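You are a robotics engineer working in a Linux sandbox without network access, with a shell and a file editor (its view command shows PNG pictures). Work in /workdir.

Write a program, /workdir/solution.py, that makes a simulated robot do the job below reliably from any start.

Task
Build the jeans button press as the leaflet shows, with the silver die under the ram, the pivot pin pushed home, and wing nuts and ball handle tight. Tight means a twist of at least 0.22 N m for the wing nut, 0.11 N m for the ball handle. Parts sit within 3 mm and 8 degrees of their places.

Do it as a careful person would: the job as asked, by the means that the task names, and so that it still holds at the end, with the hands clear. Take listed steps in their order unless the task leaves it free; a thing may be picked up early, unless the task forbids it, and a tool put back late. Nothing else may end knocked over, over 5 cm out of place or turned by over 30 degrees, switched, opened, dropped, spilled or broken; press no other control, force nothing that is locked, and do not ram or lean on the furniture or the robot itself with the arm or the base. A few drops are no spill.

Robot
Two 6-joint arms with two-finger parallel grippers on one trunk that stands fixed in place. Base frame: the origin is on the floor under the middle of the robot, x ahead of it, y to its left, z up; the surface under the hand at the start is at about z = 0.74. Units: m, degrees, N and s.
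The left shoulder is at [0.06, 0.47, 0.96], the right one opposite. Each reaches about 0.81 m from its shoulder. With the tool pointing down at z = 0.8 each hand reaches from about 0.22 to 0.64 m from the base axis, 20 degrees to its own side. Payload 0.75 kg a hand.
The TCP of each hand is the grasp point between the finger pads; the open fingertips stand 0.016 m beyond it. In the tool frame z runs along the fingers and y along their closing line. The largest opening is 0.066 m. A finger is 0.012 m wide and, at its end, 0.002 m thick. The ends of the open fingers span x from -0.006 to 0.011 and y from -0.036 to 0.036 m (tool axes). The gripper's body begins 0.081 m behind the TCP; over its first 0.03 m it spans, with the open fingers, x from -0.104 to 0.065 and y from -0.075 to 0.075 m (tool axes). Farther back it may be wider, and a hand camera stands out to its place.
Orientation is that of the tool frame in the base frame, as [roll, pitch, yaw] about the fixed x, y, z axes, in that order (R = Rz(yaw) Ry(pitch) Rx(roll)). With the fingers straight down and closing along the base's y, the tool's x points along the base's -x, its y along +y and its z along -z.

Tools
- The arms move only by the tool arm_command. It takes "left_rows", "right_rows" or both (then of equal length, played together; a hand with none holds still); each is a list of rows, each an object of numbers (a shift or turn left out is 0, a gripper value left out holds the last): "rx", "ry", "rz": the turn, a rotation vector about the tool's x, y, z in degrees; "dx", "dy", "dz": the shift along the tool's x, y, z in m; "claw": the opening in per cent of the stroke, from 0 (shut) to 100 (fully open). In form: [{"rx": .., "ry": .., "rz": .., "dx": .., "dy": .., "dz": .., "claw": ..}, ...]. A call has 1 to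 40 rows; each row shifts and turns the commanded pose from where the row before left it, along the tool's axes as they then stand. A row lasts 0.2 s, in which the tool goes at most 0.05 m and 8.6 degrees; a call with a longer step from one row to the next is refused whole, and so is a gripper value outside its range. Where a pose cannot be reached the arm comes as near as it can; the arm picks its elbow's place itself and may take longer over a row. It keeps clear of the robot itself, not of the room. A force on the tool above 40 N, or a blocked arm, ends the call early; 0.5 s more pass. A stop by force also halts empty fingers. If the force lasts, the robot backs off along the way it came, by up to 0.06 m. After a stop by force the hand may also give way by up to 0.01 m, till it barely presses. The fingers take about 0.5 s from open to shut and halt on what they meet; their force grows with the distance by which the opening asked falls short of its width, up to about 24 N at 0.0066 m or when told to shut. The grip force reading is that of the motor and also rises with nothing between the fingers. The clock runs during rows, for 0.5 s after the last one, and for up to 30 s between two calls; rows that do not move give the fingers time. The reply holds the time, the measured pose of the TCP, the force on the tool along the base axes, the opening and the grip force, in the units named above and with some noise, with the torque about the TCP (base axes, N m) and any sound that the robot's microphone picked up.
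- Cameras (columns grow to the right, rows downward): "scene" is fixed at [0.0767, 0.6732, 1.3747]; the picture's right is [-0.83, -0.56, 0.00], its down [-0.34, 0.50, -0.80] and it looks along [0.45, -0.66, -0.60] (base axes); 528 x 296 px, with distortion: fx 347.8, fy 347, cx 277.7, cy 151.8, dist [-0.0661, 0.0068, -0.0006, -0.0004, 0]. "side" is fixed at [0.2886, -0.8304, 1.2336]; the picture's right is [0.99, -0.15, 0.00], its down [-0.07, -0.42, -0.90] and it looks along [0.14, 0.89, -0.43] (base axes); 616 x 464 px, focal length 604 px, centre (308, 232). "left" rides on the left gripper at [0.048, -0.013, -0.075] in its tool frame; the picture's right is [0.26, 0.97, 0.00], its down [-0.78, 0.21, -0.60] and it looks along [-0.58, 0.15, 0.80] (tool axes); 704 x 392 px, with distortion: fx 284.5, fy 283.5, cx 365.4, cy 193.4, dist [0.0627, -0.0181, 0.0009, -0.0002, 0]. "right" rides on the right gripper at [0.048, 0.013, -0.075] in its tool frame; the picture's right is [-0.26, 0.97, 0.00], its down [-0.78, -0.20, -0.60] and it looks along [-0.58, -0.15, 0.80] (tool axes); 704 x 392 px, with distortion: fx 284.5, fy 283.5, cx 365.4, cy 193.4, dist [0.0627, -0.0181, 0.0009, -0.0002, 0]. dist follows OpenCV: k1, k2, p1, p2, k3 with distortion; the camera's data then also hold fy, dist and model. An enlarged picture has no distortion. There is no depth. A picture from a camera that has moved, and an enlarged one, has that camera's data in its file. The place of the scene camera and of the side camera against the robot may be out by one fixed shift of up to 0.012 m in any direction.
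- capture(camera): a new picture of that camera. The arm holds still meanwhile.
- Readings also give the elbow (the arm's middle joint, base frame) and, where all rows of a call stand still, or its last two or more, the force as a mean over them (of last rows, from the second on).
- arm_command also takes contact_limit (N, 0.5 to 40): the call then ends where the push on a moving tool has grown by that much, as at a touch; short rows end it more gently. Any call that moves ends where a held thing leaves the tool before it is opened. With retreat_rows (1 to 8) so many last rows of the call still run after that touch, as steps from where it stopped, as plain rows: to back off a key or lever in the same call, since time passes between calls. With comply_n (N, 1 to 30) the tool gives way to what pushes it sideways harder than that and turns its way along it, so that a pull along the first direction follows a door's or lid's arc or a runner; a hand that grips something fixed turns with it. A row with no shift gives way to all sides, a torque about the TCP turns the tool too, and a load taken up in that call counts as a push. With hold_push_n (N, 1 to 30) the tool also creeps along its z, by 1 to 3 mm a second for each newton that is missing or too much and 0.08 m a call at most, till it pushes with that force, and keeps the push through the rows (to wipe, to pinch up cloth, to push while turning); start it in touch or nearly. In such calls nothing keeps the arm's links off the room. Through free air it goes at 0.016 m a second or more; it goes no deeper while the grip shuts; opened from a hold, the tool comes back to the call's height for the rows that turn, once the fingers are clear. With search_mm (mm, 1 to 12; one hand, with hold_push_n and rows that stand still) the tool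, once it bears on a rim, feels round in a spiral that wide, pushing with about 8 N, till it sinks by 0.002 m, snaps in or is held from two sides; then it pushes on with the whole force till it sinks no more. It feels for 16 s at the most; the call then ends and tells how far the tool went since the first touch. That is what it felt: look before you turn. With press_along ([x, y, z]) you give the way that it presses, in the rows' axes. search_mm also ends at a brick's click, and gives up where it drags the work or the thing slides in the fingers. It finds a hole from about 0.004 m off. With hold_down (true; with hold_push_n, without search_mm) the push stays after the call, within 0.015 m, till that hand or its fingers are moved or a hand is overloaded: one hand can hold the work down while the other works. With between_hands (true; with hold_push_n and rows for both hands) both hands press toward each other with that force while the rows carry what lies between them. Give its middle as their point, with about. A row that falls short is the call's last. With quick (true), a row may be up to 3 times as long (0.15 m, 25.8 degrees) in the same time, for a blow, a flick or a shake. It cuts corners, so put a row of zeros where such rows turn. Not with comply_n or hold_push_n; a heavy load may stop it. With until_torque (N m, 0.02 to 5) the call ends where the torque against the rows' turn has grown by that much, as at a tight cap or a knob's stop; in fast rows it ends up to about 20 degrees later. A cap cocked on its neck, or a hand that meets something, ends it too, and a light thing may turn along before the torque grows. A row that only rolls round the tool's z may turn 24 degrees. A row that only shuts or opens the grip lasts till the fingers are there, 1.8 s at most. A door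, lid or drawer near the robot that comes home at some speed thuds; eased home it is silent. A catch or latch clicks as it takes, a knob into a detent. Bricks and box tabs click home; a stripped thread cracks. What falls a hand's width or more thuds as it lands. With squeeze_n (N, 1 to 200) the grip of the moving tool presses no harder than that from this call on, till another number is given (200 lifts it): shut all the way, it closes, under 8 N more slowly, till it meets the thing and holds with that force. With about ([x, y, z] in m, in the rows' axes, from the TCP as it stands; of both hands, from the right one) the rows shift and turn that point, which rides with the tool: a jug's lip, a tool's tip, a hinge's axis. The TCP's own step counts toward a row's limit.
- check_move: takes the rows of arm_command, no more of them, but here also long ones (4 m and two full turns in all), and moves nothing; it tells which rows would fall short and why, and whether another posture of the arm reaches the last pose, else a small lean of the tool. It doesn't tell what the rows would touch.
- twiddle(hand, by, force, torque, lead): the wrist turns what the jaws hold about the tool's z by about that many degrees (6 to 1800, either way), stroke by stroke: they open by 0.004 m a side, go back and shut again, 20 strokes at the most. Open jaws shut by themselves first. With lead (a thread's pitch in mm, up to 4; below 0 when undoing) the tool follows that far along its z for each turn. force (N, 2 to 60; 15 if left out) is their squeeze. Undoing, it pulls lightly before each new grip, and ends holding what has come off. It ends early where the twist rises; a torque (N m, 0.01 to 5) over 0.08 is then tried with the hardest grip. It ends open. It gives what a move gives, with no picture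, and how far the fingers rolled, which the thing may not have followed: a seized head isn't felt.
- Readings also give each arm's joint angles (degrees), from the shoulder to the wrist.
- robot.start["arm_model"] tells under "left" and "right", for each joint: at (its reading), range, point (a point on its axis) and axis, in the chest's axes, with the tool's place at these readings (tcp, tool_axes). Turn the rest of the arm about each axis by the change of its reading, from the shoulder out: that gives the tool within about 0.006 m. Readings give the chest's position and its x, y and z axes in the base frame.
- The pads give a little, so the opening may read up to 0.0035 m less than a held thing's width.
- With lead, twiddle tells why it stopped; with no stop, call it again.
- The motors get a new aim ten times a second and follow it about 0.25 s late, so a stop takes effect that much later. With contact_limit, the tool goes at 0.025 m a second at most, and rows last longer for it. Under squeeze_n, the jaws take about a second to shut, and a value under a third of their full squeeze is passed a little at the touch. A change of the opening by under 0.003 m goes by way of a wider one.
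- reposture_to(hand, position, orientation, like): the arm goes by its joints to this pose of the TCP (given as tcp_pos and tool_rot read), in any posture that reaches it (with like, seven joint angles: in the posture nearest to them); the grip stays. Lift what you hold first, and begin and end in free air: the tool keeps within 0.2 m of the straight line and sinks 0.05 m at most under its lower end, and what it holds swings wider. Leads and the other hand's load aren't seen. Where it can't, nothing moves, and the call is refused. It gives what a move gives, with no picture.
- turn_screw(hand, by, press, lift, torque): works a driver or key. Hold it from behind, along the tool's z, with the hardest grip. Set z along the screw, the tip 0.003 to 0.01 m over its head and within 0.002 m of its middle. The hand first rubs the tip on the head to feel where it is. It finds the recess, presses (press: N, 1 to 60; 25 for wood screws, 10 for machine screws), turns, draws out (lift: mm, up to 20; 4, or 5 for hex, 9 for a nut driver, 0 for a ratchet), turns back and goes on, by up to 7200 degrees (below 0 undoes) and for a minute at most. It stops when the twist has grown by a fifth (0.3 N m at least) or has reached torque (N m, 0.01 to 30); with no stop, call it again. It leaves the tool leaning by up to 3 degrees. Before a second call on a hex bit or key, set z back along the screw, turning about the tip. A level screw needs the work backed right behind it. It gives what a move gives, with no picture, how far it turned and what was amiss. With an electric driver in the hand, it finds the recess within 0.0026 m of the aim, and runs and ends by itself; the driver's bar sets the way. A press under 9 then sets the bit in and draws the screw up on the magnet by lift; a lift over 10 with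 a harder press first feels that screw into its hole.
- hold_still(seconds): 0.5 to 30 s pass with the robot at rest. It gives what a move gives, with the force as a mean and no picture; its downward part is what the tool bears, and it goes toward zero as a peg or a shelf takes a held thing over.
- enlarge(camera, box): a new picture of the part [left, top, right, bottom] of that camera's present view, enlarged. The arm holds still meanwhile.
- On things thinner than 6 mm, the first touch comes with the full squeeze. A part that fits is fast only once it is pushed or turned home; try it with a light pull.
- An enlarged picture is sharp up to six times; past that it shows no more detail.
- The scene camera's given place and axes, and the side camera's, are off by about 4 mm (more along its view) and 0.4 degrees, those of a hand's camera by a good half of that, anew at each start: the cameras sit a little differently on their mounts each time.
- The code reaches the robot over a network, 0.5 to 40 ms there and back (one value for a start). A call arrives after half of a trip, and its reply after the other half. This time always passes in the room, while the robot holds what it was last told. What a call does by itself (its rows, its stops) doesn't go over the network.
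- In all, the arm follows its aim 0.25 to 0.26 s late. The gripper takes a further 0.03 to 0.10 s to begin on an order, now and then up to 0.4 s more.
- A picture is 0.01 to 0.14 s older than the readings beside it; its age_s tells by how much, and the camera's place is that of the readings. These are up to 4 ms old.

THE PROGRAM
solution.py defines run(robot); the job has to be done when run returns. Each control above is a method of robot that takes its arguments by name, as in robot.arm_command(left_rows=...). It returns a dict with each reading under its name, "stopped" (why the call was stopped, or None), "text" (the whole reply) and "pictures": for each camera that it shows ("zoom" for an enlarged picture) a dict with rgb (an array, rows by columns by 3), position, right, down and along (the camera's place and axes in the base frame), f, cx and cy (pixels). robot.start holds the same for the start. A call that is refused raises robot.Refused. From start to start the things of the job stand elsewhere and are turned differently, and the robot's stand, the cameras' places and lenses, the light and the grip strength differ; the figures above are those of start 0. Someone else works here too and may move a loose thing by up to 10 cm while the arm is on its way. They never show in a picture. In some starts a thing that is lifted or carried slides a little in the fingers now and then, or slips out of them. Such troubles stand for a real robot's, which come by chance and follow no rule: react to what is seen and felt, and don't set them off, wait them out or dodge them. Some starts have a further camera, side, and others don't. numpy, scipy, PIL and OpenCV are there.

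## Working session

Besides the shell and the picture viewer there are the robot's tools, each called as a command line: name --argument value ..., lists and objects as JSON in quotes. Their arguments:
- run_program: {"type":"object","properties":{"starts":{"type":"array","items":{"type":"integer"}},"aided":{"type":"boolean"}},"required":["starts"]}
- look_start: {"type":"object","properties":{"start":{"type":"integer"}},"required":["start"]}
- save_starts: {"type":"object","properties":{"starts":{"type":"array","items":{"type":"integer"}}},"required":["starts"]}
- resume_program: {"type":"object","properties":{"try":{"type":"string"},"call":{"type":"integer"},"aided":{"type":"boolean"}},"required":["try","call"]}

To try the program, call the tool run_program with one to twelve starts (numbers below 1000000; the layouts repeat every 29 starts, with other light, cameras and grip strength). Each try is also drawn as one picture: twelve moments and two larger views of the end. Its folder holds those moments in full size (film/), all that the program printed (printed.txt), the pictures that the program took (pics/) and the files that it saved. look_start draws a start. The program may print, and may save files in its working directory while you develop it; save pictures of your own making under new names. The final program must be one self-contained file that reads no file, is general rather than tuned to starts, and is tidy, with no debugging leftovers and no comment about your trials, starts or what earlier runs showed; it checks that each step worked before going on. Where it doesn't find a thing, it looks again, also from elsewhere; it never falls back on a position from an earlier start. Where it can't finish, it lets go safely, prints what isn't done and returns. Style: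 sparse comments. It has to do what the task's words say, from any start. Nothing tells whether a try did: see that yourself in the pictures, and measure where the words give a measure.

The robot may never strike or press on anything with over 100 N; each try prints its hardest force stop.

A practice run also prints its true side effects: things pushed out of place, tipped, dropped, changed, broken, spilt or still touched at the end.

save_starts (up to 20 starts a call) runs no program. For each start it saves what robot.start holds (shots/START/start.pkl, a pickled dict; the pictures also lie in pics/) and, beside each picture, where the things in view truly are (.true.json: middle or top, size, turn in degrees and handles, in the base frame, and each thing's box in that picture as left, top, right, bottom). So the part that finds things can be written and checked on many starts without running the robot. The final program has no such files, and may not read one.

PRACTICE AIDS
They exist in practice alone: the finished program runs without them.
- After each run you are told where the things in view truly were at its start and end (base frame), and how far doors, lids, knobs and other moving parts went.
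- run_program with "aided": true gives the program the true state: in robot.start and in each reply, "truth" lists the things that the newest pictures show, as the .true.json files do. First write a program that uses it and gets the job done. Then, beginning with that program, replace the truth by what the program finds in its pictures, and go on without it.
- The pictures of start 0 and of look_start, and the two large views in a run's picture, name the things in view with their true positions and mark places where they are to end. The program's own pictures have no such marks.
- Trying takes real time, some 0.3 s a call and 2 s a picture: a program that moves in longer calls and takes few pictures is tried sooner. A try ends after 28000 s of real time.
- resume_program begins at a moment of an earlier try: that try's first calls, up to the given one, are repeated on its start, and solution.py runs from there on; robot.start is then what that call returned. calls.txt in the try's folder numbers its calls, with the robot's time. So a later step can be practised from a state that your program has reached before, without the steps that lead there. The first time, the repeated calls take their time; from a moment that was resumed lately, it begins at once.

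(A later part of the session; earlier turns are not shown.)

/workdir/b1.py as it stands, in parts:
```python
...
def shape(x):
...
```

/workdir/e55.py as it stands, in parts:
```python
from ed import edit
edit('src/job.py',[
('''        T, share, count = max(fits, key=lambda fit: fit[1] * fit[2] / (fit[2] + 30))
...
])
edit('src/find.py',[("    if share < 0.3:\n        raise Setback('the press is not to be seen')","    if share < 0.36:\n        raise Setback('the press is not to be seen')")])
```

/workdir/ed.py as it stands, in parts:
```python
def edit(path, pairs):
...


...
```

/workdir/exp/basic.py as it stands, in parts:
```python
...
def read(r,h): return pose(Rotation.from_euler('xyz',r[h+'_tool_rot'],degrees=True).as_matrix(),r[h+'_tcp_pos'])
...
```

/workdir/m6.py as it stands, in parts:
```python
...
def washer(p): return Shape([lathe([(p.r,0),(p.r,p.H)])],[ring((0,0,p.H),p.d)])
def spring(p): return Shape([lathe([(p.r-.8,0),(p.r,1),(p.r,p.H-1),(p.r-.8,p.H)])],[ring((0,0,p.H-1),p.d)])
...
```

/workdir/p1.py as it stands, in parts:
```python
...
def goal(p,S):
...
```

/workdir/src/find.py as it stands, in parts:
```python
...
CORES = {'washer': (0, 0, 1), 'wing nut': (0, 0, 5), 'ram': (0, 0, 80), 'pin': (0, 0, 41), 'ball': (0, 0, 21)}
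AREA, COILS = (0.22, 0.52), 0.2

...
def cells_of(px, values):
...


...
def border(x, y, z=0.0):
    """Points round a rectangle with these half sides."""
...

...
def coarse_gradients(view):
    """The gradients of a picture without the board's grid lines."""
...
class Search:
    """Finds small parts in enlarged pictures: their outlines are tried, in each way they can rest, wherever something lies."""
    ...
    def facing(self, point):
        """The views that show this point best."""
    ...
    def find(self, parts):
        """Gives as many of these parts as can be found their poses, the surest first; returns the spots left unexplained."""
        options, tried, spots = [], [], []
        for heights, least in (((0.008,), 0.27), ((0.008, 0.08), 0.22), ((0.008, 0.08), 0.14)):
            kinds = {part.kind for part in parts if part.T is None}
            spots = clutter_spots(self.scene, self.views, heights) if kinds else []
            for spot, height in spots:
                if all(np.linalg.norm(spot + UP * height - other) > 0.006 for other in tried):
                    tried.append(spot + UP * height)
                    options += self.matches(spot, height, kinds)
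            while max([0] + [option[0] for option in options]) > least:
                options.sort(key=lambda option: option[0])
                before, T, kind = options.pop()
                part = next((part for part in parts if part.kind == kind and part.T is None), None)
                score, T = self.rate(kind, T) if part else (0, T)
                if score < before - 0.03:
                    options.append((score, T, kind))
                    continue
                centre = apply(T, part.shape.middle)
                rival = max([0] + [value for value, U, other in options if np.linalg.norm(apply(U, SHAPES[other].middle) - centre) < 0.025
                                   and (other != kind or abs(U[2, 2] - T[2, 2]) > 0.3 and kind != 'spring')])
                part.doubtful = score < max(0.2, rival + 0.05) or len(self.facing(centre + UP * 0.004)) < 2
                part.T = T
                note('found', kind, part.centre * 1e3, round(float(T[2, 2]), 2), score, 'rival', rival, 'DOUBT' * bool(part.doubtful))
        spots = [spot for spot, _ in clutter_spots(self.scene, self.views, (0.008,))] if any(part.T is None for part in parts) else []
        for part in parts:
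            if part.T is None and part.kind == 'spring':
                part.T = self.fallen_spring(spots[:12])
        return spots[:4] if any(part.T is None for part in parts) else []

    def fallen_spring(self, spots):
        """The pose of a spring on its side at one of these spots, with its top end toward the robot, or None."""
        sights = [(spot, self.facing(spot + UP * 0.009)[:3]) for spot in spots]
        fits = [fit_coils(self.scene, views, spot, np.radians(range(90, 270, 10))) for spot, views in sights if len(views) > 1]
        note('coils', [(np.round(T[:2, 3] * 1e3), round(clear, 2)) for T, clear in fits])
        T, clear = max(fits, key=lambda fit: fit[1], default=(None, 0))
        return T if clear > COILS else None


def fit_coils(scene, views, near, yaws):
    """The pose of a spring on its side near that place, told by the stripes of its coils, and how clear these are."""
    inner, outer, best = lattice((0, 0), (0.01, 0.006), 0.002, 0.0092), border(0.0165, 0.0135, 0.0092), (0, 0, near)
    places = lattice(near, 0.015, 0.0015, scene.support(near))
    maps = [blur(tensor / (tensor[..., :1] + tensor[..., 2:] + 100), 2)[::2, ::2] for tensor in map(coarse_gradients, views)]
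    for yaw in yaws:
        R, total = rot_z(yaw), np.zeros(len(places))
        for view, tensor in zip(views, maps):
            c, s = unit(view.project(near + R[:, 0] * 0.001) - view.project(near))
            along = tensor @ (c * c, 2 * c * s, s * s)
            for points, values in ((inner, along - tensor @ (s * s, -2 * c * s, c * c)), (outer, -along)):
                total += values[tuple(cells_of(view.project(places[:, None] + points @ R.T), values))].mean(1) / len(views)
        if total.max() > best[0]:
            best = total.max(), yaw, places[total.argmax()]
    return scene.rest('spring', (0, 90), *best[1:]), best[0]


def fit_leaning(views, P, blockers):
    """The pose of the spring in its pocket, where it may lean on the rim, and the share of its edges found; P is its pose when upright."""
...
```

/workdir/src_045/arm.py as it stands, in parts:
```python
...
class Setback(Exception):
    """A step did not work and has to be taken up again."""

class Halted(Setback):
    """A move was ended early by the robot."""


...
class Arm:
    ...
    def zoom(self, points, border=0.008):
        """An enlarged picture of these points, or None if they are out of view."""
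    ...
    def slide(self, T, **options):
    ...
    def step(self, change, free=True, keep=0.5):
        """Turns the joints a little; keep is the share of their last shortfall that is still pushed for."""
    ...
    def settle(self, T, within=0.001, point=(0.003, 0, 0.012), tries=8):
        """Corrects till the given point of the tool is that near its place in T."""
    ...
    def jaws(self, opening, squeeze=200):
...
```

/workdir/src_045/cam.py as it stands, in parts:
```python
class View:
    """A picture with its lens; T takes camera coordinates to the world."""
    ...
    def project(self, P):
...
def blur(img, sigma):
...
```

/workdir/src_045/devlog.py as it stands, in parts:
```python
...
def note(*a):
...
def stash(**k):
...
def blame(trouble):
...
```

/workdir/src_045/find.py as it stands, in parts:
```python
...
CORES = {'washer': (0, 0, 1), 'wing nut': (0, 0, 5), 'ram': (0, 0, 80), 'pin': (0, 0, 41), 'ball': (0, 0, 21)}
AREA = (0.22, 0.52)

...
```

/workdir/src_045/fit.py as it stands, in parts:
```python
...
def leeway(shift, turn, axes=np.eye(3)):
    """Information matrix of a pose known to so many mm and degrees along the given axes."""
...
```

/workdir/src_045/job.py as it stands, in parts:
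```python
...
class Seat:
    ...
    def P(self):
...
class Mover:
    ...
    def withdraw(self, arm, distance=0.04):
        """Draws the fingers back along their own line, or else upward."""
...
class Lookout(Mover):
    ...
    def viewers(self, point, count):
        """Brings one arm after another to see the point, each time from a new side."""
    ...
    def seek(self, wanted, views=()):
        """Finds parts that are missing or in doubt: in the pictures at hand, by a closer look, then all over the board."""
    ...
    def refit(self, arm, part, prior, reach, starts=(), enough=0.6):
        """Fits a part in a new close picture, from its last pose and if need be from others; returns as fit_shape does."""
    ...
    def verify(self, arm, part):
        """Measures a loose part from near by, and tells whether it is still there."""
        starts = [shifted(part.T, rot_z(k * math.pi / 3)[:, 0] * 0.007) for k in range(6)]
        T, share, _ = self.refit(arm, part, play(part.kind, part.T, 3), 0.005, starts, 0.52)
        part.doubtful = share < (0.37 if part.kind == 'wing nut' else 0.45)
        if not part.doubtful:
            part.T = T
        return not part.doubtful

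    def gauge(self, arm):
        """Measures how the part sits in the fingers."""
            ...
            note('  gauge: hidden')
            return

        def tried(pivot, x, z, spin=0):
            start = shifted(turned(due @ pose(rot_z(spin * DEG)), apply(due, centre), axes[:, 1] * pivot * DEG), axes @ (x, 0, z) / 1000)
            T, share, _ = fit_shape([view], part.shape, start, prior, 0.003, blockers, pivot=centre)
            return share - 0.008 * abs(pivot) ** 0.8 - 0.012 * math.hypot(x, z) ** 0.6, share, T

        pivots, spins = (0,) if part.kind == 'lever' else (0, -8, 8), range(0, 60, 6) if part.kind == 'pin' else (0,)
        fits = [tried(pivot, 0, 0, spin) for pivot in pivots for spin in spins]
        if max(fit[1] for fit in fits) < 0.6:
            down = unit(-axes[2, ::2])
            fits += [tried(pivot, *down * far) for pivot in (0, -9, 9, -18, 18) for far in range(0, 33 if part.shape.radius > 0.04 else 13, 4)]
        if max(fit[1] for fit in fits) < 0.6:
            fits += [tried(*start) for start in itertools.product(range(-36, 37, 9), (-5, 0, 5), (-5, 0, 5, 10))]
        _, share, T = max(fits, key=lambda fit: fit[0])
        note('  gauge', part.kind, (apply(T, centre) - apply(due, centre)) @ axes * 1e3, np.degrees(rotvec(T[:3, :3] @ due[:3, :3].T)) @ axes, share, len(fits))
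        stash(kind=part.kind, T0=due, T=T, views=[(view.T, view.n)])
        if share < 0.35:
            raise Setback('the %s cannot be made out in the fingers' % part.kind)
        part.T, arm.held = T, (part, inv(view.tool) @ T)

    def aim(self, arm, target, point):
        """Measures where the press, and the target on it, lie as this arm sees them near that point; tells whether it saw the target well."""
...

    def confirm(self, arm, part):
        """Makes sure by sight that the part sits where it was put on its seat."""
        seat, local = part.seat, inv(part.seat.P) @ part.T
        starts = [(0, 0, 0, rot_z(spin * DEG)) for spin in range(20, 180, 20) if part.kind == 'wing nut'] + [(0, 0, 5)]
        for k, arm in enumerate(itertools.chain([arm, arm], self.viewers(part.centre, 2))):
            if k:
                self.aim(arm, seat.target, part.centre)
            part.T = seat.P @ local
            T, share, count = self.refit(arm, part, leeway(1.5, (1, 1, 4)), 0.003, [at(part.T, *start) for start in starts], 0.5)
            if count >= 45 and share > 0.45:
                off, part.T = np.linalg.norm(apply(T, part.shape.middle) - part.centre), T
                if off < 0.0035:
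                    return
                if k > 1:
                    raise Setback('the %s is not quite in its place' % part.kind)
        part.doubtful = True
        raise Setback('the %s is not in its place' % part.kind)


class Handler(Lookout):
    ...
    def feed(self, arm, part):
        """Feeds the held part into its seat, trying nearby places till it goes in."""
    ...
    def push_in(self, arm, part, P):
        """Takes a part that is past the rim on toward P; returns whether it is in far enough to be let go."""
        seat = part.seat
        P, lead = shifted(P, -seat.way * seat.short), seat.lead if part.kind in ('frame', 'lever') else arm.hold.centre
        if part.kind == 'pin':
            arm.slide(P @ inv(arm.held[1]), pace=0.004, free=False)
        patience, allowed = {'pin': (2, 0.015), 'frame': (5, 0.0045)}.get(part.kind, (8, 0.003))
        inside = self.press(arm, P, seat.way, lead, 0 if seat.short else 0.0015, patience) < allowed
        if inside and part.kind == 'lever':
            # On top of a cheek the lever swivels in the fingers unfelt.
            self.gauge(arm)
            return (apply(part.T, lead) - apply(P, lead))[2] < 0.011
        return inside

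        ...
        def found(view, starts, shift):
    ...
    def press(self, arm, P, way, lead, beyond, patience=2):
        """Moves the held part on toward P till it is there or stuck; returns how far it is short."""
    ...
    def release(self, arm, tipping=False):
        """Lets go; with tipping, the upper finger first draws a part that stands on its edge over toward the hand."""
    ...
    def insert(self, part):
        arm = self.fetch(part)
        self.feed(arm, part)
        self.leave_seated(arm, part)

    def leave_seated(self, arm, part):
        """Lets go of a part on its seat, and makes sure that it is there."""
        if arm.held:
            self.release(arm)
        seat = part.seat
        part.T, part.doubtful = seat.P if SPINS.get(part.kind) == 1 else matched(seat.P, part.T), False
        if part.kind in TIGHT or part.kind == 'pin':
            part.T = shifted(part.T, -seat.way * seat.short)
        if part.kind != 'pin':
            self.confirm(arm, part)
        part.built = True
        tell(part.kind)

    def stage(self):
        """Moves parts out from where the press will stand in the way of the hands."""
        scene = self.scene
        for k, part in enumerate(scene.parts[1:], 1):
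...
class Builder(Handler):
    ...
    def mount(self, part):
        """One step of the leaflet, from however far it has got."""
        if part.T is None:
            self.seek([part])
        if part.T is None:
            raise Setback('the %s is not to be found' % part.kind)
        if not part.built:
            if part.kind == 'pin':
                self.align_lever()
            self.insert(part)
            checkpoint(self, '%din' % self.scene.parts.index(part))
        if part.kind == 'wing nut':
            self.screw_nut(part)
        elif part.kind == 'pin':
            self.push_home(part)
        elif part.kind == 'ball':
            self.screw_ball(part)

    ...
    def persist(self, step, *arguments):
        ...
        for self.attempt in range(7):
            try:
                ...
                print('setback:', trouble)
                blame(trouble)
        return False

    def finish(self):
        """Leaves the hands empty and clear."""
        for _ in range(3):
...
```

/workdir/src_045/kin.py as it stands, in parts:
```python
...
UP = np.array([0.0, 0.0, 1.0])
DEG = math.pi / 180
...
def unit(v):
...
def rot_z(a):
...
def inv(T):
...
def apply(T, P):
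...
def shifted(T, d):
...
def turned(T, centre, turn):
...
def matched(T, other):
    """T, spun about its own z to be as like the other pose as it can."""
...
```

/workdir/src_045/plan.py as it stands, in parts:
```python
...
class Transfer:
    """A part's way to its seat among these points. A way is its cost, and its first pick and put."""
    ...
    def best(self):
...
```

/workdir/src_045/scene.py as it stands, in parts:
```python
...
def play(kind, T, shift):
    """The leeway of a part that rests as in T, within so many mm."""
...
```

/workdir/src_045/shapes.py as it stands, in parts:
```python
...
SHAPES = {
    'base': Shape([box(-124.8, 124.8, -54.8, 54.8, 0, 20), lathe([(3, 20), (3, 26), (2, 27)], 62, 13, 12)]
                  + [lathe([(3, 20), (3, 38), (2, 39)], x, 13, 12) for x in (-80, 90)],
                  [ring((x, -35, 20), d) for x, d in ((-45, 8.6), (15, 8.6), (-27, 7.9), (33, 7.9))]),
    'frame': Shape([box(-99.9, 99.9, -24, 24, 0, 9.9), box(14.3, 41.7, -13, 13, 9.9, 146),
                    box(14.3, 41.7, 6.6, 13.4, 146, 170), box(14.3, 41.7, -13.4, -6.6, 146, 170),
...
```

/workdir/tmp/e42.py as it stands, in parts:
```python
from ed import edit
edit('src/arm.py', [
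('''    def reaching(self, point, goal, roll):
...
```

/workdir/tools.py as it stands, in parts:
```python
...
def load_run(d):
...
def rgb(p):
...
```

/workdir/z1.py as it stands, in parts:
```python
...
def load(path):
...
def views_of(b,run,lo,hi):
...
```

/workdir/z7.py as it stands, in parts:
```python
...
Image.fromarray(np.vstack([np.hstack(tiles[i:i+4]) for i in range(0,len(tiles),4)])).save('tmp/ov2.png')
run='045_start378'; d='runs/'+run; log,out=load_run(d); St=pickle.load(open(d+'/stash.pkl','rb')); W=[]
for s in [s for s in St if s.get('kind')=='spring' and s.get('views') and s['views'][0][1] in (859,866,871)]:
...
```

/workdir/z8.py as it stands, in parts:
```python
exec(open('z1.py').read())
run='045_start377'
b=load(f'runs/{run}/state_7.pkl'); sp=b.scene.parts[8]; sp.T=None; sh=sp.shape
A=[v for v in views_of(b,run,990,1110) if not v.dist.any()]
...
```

```bash
cd /workdir; export OMP_NUM_THREADS=1
python - <<'E'
from ed import edit
edit('src/arm.py', [
('''class Halted(Setback):''', '''class Lost(Setback):
    """A part is nowhere to be found."""


class Halted(Setback):'''),
])
edit('src/find.py', [
("AREA, COILS = (0.22, 0.52), 0.2", "AREA = (0.22, 0.52)"),
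("0.002, 0.0092), border(0.0165, 0.0135, 0.0092)", "0.002, 0.012), border(0.0165, 0.0135, 0.0092)"),
("                part.T = self.fallen_spring(spots[:12])\n", "                self.find_fallen(part, spots[:16])\n"),
('''    def fallen_spring(self, spots):
        """The pose of a spring on its side at one of these spots, with its top end toward the robot, or None."""
        sights = [(spot, self.facing(spot + UP * 0.009)[:3]) for spot in spots]
        fits = [fit_coils(self.scene, views, spot, np.radians(range(90, 270, 10))) for spot, views in sights if len(views) > 1]
        note('coils', [(np.round(T[:2, 3] * 1e3), round(clear, 2)) for T, clear in fits])
        T, clear = max(fits, key=lambda fit: fit[1], default=(None, 0))
        return T if clear > COILS else None
''', '''    def find_fallen(self, spring, spots):
        """Looks for the spring on its side at these spots; the end toward the robot is taken for its top."""
        sights = [(spot, self.facing(spot + UP * 0.009)[:3]) for spot in spots]
        fits = [(*fit_coils(self.scene, views, spot, np.radians(range(90, 270, 10))), len(views)) for spot, views in sights if views]
        note('coils', [(np.round(T[:2, 3] * 1e3), round(clear, 2), count) for T, clear, count in fits])
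        T, clear, count = max(fits, key=lambda fit: fit[1], default=(None, 0, 0))
        if clear > 0.32:
            spring.T, spring.doubtful = T, count < 2
'''),
("""    maps = [blur(tensor / (tensor[..., :1] + tensor[..., 2:] + 100), 2)[::2, ::2] for tensor in map(coarse_gradients, views)]
    for yaw in yaws:
        R, total = rot_z(yaw), np.zeros(len(places))
        for view, tensor in zip(views, maps):
""", """    for yaw in yaws:
        R, total = rot_z(yaw), np.zeros(len(places))
        for view in views:
            tensor = grain(view)
"""),
("def fit_coils(scene, views, near, yaws):", '''@functools.lru_cache(8)
def grain(view):
    """The gradient tensor at half size, levelled so that all clear edges count alike."""
    tensor = coarse_gradients(view)
    return blur(tensor / (tensor[..., :1] + tensor[..., 2:] + 100), 2)[::2, ::2].copy()


def fit_coils(scene, views, near, yaws):'''),
("""            c, s = unit(view.project(near + R[:, 0] * 0.001) - view.project(near))
            along = tensor @ (c * c, 2 * c * s, s * s)
            for points, values in ((inner, along - tensor @ (s * s, -2 * c * s, c * c)), (outer, -along)):
                total += values[tuple(cells_of(view.project(places[:, None] + points @ R.T), values))].mean(1) / len(views)
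""", """            c, s = unit(view.project(near + R[:, 0] * 0.001) - view.project(near))
            along, across = np.array([(c * c, 2 * c * s, s * s), (s * s, -2 * c * s, c * c)])
            for points, weight in ((inner, along - across), (outer, -along)):
                v, u = cells_of(view.project(places[:, None] + points @ R.T), tensor[..., 0])
                total += tensor[v, u].mean(1) @ weight / len(views)
"""),
])
edit('src/job.py', [
('''        starts = [shifted(part.T, rot_z(k * math.pi / 3)[:, 0] * 0.007) for k in range(6)]
        T, share, _ = self.refit(arm, part, play(part.kind, part.T, 3), 0.005, starts, 0.52)
        part.doubtful = share < (0.37 if part.kind == 'wing nut' else 0.45)
''', '''        if part.kind == 'spring' and abs(part.T[2, 2]) < 0.2:
            view, yaw = arm.zoom([part.centre], 0.09), math.atan2(part.T[1, 2], part.T[0, 2])
            T, clear = fit_coils(self.scene, [view], part.centre, yaw + np.radians([-10, 0, 10])) if view else (None, 0)
            part.doubtful = clear < 0.17
        else:
            starts = [shifted(part.T, rot_z(k * math.pi / 3)[:, 0] * 0.007) for k in range(6)]
            T, share, _ = self.refit(arm, part, play(part.kind, part.T, 3), 0.005, starts, 0.52)
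            part.doubtful = share < (0.37 if part.kind in ('wing nut', 'spring') else 0.45)
'''),
('''        pivots, spins = (0,) if part.kind == 'lever' else (0, -8, 8), range(0, 60, 6) if part.kind == 'pin' else (0,)
''', '''        pivots = {'lever': (0,), 'spring': (0, -8, 8, -18, 18)}.get(part.kind, (0, -8, 8))
        spins = range(0, 60, 6) if part.kind == 'pin' else (0,)
'''),
('''        if share < 0.35:
            raise Setback('the %s cannot be made out''', '''        if part.kind == 'spring' and share < 0.52:
            # Seen from the side, its coils give no outline to go by.
            T = due
        elif share < 0.35:
            raise Setback('the %s cannot be made out'''),
('''    def confirm(self, arm, part):
        """Makes sure by sight that the part sits where it was put on its seat."""
''', '''    def confirm_upright(self, arm, spring):
        """Makes sure by sight, if need be from several sides, that the spring stands in its pocket and does not lean on the rim."""
        seat, frame, views = spring.seat, self.scene.frame, []
        if self.refit(arm, spring, leeway(1.5, (1, 1, 4)), 0.003)[1] > 0.64:
            return
        for arm in itertools.chain([arm], self.viewers(spring.centre, 3)):
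            self.aim(arm, frame, spring.centre)
            views += [(view, inv(frame.T) @ view.T) for view in [arm.zoom([spring.centre], 0.03)] if view]
        for view, local in views:
            view.T, view.blockers = frame.T @ local, [(shape, frame.T @ local @ inv(view.T) @ T, grow) for shape, T, grow in view.blockers]
        spring.T, share = fit_leaning([view for view, _ in views], seat.P, [(frame.shape, frame.T, -0.0002)])
        note('  leaning', share, math.degrees(math.acos(spring.T[2, 2])))
        spring.doubtful = share < 0.3
        if spring.doubtful or spring.T[2, 2] < math.cos(14 * DEG):
            raise Setback('the spring does not stand in its pocket')
        spring.T = seat.P

    def confirm(self, arm, part):
        """Makes sure by sight that the part sits where it was put on its seat."""
'''),
('''        inside = self.press(arm, P, seat.way, lead, 0 if seat.short else 0.0015, patience) < allowed
        if inside and part.kind == 'lever':
''', '''        gap = self.press(arm, P, seat.way, lead, 0 if seat.short else 0.0015, patience)
        inside = gap < allowed
        if inside and part.kind == 'spring' and gap > 0.0005:
            # With one edge on the rim the spring swivels in the fingers unfelt.
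            self.gauge(arm)
            return (arm.tool @ arm.held[1])[2, 2] > math.cos(12 * DEG)
        if inside and part.kind == 'lever':
'''),
('''        self.feed(arm, part)
        self.leave_seated(arm, part)
''', '''        self.feed(arm, part)
        if part.kind == 'washer':
            self.bed(arm, part)
        self.leave_seated(arm, part)

    def bed(self, arm, washer):
        """Lets go of a washer on its stud and, if it hangs there, presses it down with the fingertips."""
        T = arm.tool
        self.release(arm)
        washer.T = matched(washer.seat.P, washer.T)
        seen, share, _ = self.refit(arm, washer, leeway(1.5, (1, 1, 4)), 0.003)
        if share < 0.65 or seen[2, 3] > washer.T[2, 3] + 0.003:
            arm.jaws(0.0115)
            arm.slide(shifted(T, UP * 0.013), pace=0.008)
            arm.settle(shifted(T, UP * 0.013), 0.001)
            arm.slide(T, pace=0.003, free=False)
            arm.slide(shifted(arm.tool, UP * 0.013), pace=0.005)
            self.withdraw(arm)
'''),
('''        if part.kind != 'pin':
            self.confirm(arm, part)
''', '''        if part.kind != 'pin':
            (self.confirm_upright if part.kind == 'spring' else self.confirm)(arm, part)
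'''),
('''        if part.T is None:
            self.seek([part])
        if part.T is None:
            raise Setback('the %s is not to be found' % part.kind)
''', '''        for _ in range(2):
            if part.T is None:
                self.seek([part])
        if part.T is None:
            raise Lost('the %s is not to be found' % part.kind)
'''),
('''                blame(trouble)
        return False
''', '''                blame(trouble)
                if isinstance(trouble, Lost):
                    break
        return False
'''),
])
E
grep -n "def zoom" -A22 src/arm.py; grep -n "def _seen" -A14 src/arm.py;  grep -n "def locate" -A12 src/arm.py; grep -n "def settle" -A14 src/arm.py; grep -n "def slide" -A10 src/arm.py; grep -n "class View" -A26 src/cam.py; cat strip.py; cat src/run.py; head -12 src/kin.py
```

```text
132:    def zoom(self, points, border=0.008):
133-        """An enlarged picture of these points, or None if they are out of view."""
134-        whole = self.outlook(self.tool)
135-        px = whole.project(points)
136-        if not whole.inside(px).any():
137-            return None
138-        size = np.array([whole.w, whole.h])
139-        rim = border * whole.f[0] / np.linalg.norm(np.mean(points, 0) - whole.T[:3, 3])
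140-        low, high = np.maximum(px.min(0) - rim, 0), np.minimum(px.max(0) + rim, size)
141-        half = size / 2 * np.clip(np.max((high - low) / size), 1 / 5, 1)
142-        centre = np.clip((low + high) / 2, half, size - half)
143-        return self.enlarged([*(centre - half), *(centre + half)])
144-
145-    def enlarged(self, box):
146-        return self._seen(self.robot.enlarge(camera=self.side, box=[float(v) for v in box])['pictures']['zoom'])
147-
148-    def _misses(self, errors):
149-        """How far the fingertips and the camera's poses are from where these errors put them."""
150-        self.adopt(errors)
151-        misses = [np.r_[TIP - apply(self.mount, self.tip), 0, 0, 0]]
152-        for q, told, T, _ in self.sightings:
153-            C = self.camera(q, told)
154-            misses.append(np.r_[T[:3, 3] - C[:3, 3], rotvec(T[:3, :3] @ C[:3, :3].T)])
111:    def _seen(self, picture):
112-        view = View(picture)
113-        view.arm, view.q = self, self.q
114-        view.fingers = fingers(round(self.width * 1000))
115-        return self.locate(view)
116-
117-    def locate(self, view):
118-        view.T = self.camera(view.q, view.told)
119-        view.tool = view.T @ inv(self.eye(np.eye(4)))
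120-        view.blockers, view.grey = [(view.fingers, view.tool, 0.0005)], self.grey
121-        return view
122-
123-    def look(self):
124-        return self._seen(self.robot.capture(camera=self.side)['pictures'][self.side])
125-
117:    def locate(self, view):
118-        view.T = self.camera(view.q, view.told)
119-        view.tool = view.T @ inv(self.eye(np.eye(4)))
120-        view.blockers, view.grey = [(view.fingers, view.tool, 0.0005)], self.grey
121-        return view
122-
123-    def look(self):
124-        return self._seen(self.robot.capture(camera=self.side)['pictures'][self.side])
125-
126-    def outlook(self, tool):
127-        """The view that the camera would have from this pose of the tool."""
128-        view = View(self.robot.start['pictures'][self.side])
129-        view.T = self.eye(tool)
394:    def settle(self, T, within=0.001, point=(0.003, 0, 0.012), tries=8):
395-        """Corrects till the given point of the tool is that near its place in T."""
396-        for _ in range(tries):
397-            shift, turn = self.miss(T, point)
398-            if np.linalg.norm(shift) < within:
399-                return True
400-            self.nudge(shift * min(1, 0.008 / np.linalg.norm(shift)), turn, point, weights(0.5, 0.8))
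401-        return False
402-
403-    def jaws(self, opening, squeeze=200):
404-        self._send([{'claw': min(100.0, 100 * opening / STROKE)}], squeeze_n=squeeze)
327:    def slide(self, T, **options):
328-        path = self.line(T)
329-        if path is None:
330-            raise Halted('out of reach')
331-        self.drive(path, **options)
332-
333-    def reaching(self, point, goal, roll, elbow):
334-        """Joint angles with this roll that bring a point of the tool to a nearby goal, mostly by the wrist and without the shoulder."""
335-        q, shares = np.r_[self.q[:5], roll], np.array([0.25, 0, elbow, 1, 1, 0])
336-        for _ in range(3):
337-            T, axes, points = self.chain.frames(q)
3:class View:
4-    """A picture with its lens; T takes camera coordinates to the world."""
5-
6-    def __init__(self, pic):
7-        self.rgb = np.asarray(pic['rgb'])
8-        self.h, self.w = self.rgb.shape[:2]
9-        self.f = np.array([pic['f'], pic.get('fy', pic['f'])], float)
10-        self.c = np.array([pic['cx'], pic['cy']], float) - 0.5
11-        self.dist = np.array(pic.get('dist', [0] * 5), float)
12-        u, _, vt = np.linalg.svd(np.column_stack([pic['right'], pic['down'], pic['along']]))
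13-        self.told = pose(u @ vt, pic['position'])
14-        self.T = self.told.copy()
15-        self.blockers, self.grey = [], np.full(3, 110.0)
16-
17-    def colours(self, px, sigma):
18-        """The picture's colours at these places, blurred by so many pixels."""
19-        flat = px.reshape(-1, 2)
20-        low = np.clip(flat.min(0, initial=self.w) - 4 * sigma - 2, 0, (self.w - 2, self.h - 2)).astype(int)
21-        high = np.maximum(flat.max(0, initial=0) + 4 * sigma + 3, low + 2).astype(int)
22-        return sample(blur(self.rgb[low[1]:high[1], low[0]:high[0]], sigma), px - low)
23-
24-    def _warp(self, n):
25-        k1, k2, p1, p2, k3 = self.dist
26-        x, y = n[..., 0], n[..., 1]
27-        r = np.minimum(x * x + y * y, 2.6)
28-        g = 1 + r * (k1 + r * (k2 + r * k3))
29-        return np.stack([x * g + 2 * p1 * x * y + p2 * (r + 2 * x * x),
"""builds the final file from src/: python strip.py [out]"""
import ast, sys, re
DEBUG = {'note', 'stash', 'tell', 'blame', 'checkpoint'}
text = ''.join(open(f'src/{n}.py').read() for n in 'kin cam shapes fit arm scene plan find job run'.split())
drop = set()
for node in ast.walk(ast.parse(text)):
    if isinstance(node, (ast.Expr, ast.Assign, ast.AugAssign)):
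        if any(isinstance(n, ast.Name) and n.id in DEBUG | {'trace'} for n in ast.walk(node)):
            drop |= set(range(node.lineno, node.end_lineno + 1))
text = ''.join(l for k, l in enumerate(text.splitlines(True), 1) if k not in drop)
tree = ast.parse(text)
for f in ast.walk(tree):
    if isinstance(f, ast.FunctionDef):
        st = {n.id for n in ast.walk(f) if isinstance(n, ast.Name) and isinstance(n.ctx, ast.Store)} | {a.arg for a in f.args.args}
        ld = {n.id for n in ast.walk(f) if isinstance(n, ast.Name) and isinstance(n.ctx, ast.Load)}
        if st - ld - {'_', 'self'}: print('unused in', f.name, st - ld - {'_', 'self'})
names = [n.name for n in ast.walk(tree) if isinstance(n, (ast.FunctionDef, ast.ClassDef))] + [t.id for n in tree.body if isinstance(n, ast.Assign) for x in n.targets for t in ast.walk(x) if isinstance(t, ast.Name)]
names += [a.asname or a.name for n in tree.body if isinstance(n, (ast.Import, ast.ImportFrom)) for a in n.names]
names += [n.attr for n in ast.walk(tree) if isinstance(n, ast.Attribute) and isinstance(n.ctx, ast.Store)]
print('named once:', sorted({n for n in names if len(re.findall(r'\b%s\b' % n, text)) < 2 and n not in ('run', '__init__')}))
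print(len(text.splitlines()), 'lines, longest', max(map(len, text.splitlines())))
open(sys.argv[1] if sys.argv[1:] else 'tmp/final.py', 'w').write(text)


def run(robot):
    undone = Builder(robot).build()
    print('not done: ' + ', '.join(undone) if undone else 'The press is built.')
import contextlib
import copy
import functools
import itertools
import math

import numpy as np
import cv2
from scipy.optimize import linprog
from scipy.spatial import ConvexHull, cKDTree
from scipy.spatial.transform import Rotation
```

```bash
cd /workdir; export OMP_NUM_THREADS=1
python - <<'E'
from ed import edit
edit('src/job.py', [
('''        if self.refit(arm, spring, leeway(1.5, (1, 1, 4)), 0.003)[1] > 0.64:
            return
''', '''        T, share, count = self.refit(arm, spring, leeway(1.5, (1, 1, 4)), 0.003)
        if share > 0.64 and count >= 45 and math.dist(T[:3, 3], seat.P[:3, 3]) < 0.004:
            spring.T = T
            return
'''),
('''            views += [(view, inv(frame.T) @ view.T) for view in [arm.zoom([spring.centre], 0.03)] if view]
        for view, local in views:
            view.T, view.blockers = frame.T @ local, [(shape, frame.T @ local @ inv(view.T) @ T, grow) for shape, T, grow in view.blockers]
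''', '''            views += [(view, inv(frame.T)) for view in [arm.zoom([spring.centre], 0.03)] if view]
        for view, back in views:
            view.T, view.blockers = frame.T @ back @ view.T, [(view.fingers, frame.T @ back @ view.tool, 0.0005)]
'''),
])
edit('src/kin.py', [("import contextlib\n", '''"""Builds the jeans button press: finds the parts with the hand cameras, fits them in the leaflet's order, and checks each step."""
import contextlib
''')])
E
cat > z9.py <<'E'
exec(open('z1.py').read())
run='045_start378'; d='runs/'+run; log,out=load_run(d); St=pickle.load(open(d+'/stash.pkl','rb')); W=[]
b=load(d+'/state_7.pkl'); sp=b.scene.parts[8]
for s in [s for s in St if s.get('kind')=='spring' and s.get('views') and s['views'][0][1] in (859,866,871)]:
    T,n=s['views'][0]; o=[o for o in out if o['n']==n][0]; v=View(rgb(o['pic'])); v.blockers=[]
    fr=[f for f in St if f.get('kind')=='frame' and f.get('views') and f['views'][0][1]<=n][-1]['T']
    v.T=b.scene.frame.T@inv(fr)@T; W.append(v)
t=time.time(); sp.T,share=fit_leaning(W,sp.seat.P,[(SHAPES['frame'],b.scene.frame.T,-.0002)])
print(share,sp.T[:3,2]*100,(sp.centre-apply(sp.seat.P,sp.shape.middle))*1e3,time.time()-t)
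P0=sp.T
for yaw in (0,90,180,270):
    sp.T=turned(P0,sp.seat.P[:3,3],UP*yaw*DEG)
    tr=Transfer(b.scene,b.arms,sp,b.scene.points(sp)); c,p,q=tr.best(); print('plan',yaw,c,p and (p.hold.arm.side,round(p.hold.pitch/DEG)),q in tr.goal.stances.values())
run='045_start377'
b=load(f'runs/{run}/state_7.pkl'); sp=b.scene.parts[8]; sp.T=None; sh=sp.shape
A=[v for v in views_of(b,run,990,1010) if not v.dist.any()]
for v in [v for v in A if v.inside(v.project(np.array([.572,.287,.755])),30)][:6]:
    T,c=fit_coils(b.scene,[v],np.array([.568,.284,.755]),np.radians([150,160,170]))
    print(v.n,round(c,2),round(math.degrees(math.atan2(T[1,2],T[0,2]))),np.round(apply(T,sh.middle)*1e3))
t=time.time(); print(Search(b.scene,[v for v in A if v.n<=997]).find([sp]),sp.centre*1e3,sp.doubtful,time.time()-t)
E
(timeout 100 python mock.py 12 > tmp/mock.txt 2>&1 &) ; python z9.py; grep -n "def \|Builder\.\|Lookout\.\|Handler\." mock.py | cut -c1-130 | head -50; for r in runs/045_*; do echo $(stat -c %y $r/state_survey.pkl | cut -c12-19) $(stat -c %y $r/notes.txt | cut -c12-19) $r; done | sort
```

```text
0.4455218727556388 [-46.6  62.4  62.7] [-4.   5.3  1.3] 3.9789836406707764
plan 0 3.2026652591400215 ('right', 60) True
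plan 90 2.672136624947921 ('right', 30) True
plan 180 4.330711103239436 ('right', 80) True
plan 270 3.894529435803505 ('right', 80) True
994 0.54 160 [572. 290. 755.]
997 0.42 160 [572. 288. 755.]
1000 0.46 160 [572. 288. 755.]
1003 0.27 160 [578. 288. 755.]
1006 0.29 160 [578. 287. 755.]
1009 0.39 170 [574. 290. 755.]
[] [572.5 289.  755.2] False 3.749049186706543
10:def failing(name):
17:    def __init__(s,start): s.start=start; s.clock=0; s.expect=0; s.torque=0; s.pics=0; s.short=0.02
18:    def bind(s,b):
20:    def goto(s,st,T):
23:    def reply(s,stopped=None):
31:    def arm_command(s,left_rows=None,right_rows=None,**kw):
48:    def reposture_to(s,hand,position,orientation,like):
51:    def hold_still(s,seconds):
53:    def capture(s,camera,box=None):
58:def fake_fit(views,shape,T,*a,**k):
61:def fake_pin(view,P,blockers):
64:def hook(cls,name,before):
66:    def h(self,*a,**k): before(self,*a,**k); return f(self,*a,**k)
74:_thr=Handler.threaded
75:Handler.threaded=lambda b,arm,part: (_thr(b,arm,part),not failing('thread'))[1]
77:def seek(b,wanted,views=()):
82:Lookout.seek=seek; Lookout.survey=lambda b: None
08:53:58 09:41:29 runs/045_start380
08:54:26 09:37:24 runs/045_start391
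08:54:54 09:57:12 runs/045_start378
08:55:04 09:36:33 runs/045_start393
08:55:18 09:48:35 runs/045_start382
08:55:20 09:43:14 runs/045_start387
08:55:57 09:45:41 runs/045_start386
08:56:02 09:43:44 runs/045_start397
08:56:47 09:50:49 runs/045_start389
08:56:53 10:02:58 runs/045_start396
08:56:58 09:48:02 runs/045_start398
08:58:49 09:57:14 runs/045_start377
```

```bash
cd /workdir; for i in $(seq 60); do pgrep -f mock.py >/dev/null || break; sleep 1; done; tail -8 tmp/mock.txt | cut -c1-250; python strip.py solution.py; python - <<'E'
import ast, builtins
src=open('solution.py').read(); tree=ast.parse(src); g={}
exec(compile(src,'solution.py','exec'),g)
import symtable
def walk(t):
    for s in t.get_symbols():
        if s.is_global() and s.is_referenced() and s.get_name() not in g and not hasattr(builtins,s.get_name()): print('undefined',s.get_name(),'in',t.get_name())
    for c in t.get_children(): walk(c)
walk(symtable.symtable(src,'s','exec'))
E
grep -n "open(\|pickle\|ROBOT\|truth\|#" solution.py | cut -c1-170; grep -n "cost" solution.py | grep -n "sooner\|cost, now\|cost, pick"
```

```text
START 12 left [] calls 901 pics 181 clock 1313 cpu 61
    1 x no free way 
named once: []
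3168 lines, longest 163
undefined x in top
undefined d in top
undefined s in top
undefined z in top
813:            # The first row tells about which axis the torque is felt.
943:# Where a part is gripped: centre, closing axis, width, how far the fingertips reach past the centre (mm), and a price.
957:# The ways a part can rest on the table, as turns about its x and y, and before these about its z (degrees).
971:# The ways a part may be put down between two grips, and their prices.
978:# Patches of the board (cm from its middle), in each of which the freest spot is a place to put things down.
1465:# The openings at which the fingers drive the wings and pass them, and how far the wings then lag behind the tool.
1620:        # A stroke should end where the leaning fingers do not ride up on the wings.
2038:# Where each hand looks to take in its side of the board: ahead of the base and outward from it, and the picture's spin.
2341:            # Seen from the side, its coils give no outline to go by.
2603:            # With one edge on the rim the spring swivels in the fingers unfelt.
2607:            # On top of a cheek the lever swivels in the fingers unfelt.
2909:            # Near the washer the strokes end at two places in turn, so that wings that have stayed behind look it.
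51:2718:            cost, pick, put = transfer.best()
53:2773:                cost, now = later.best()[0], Transfer(scene, self.arms, part, scene.points(part))
54:2775:                if sooner < cost - 0.2:
```

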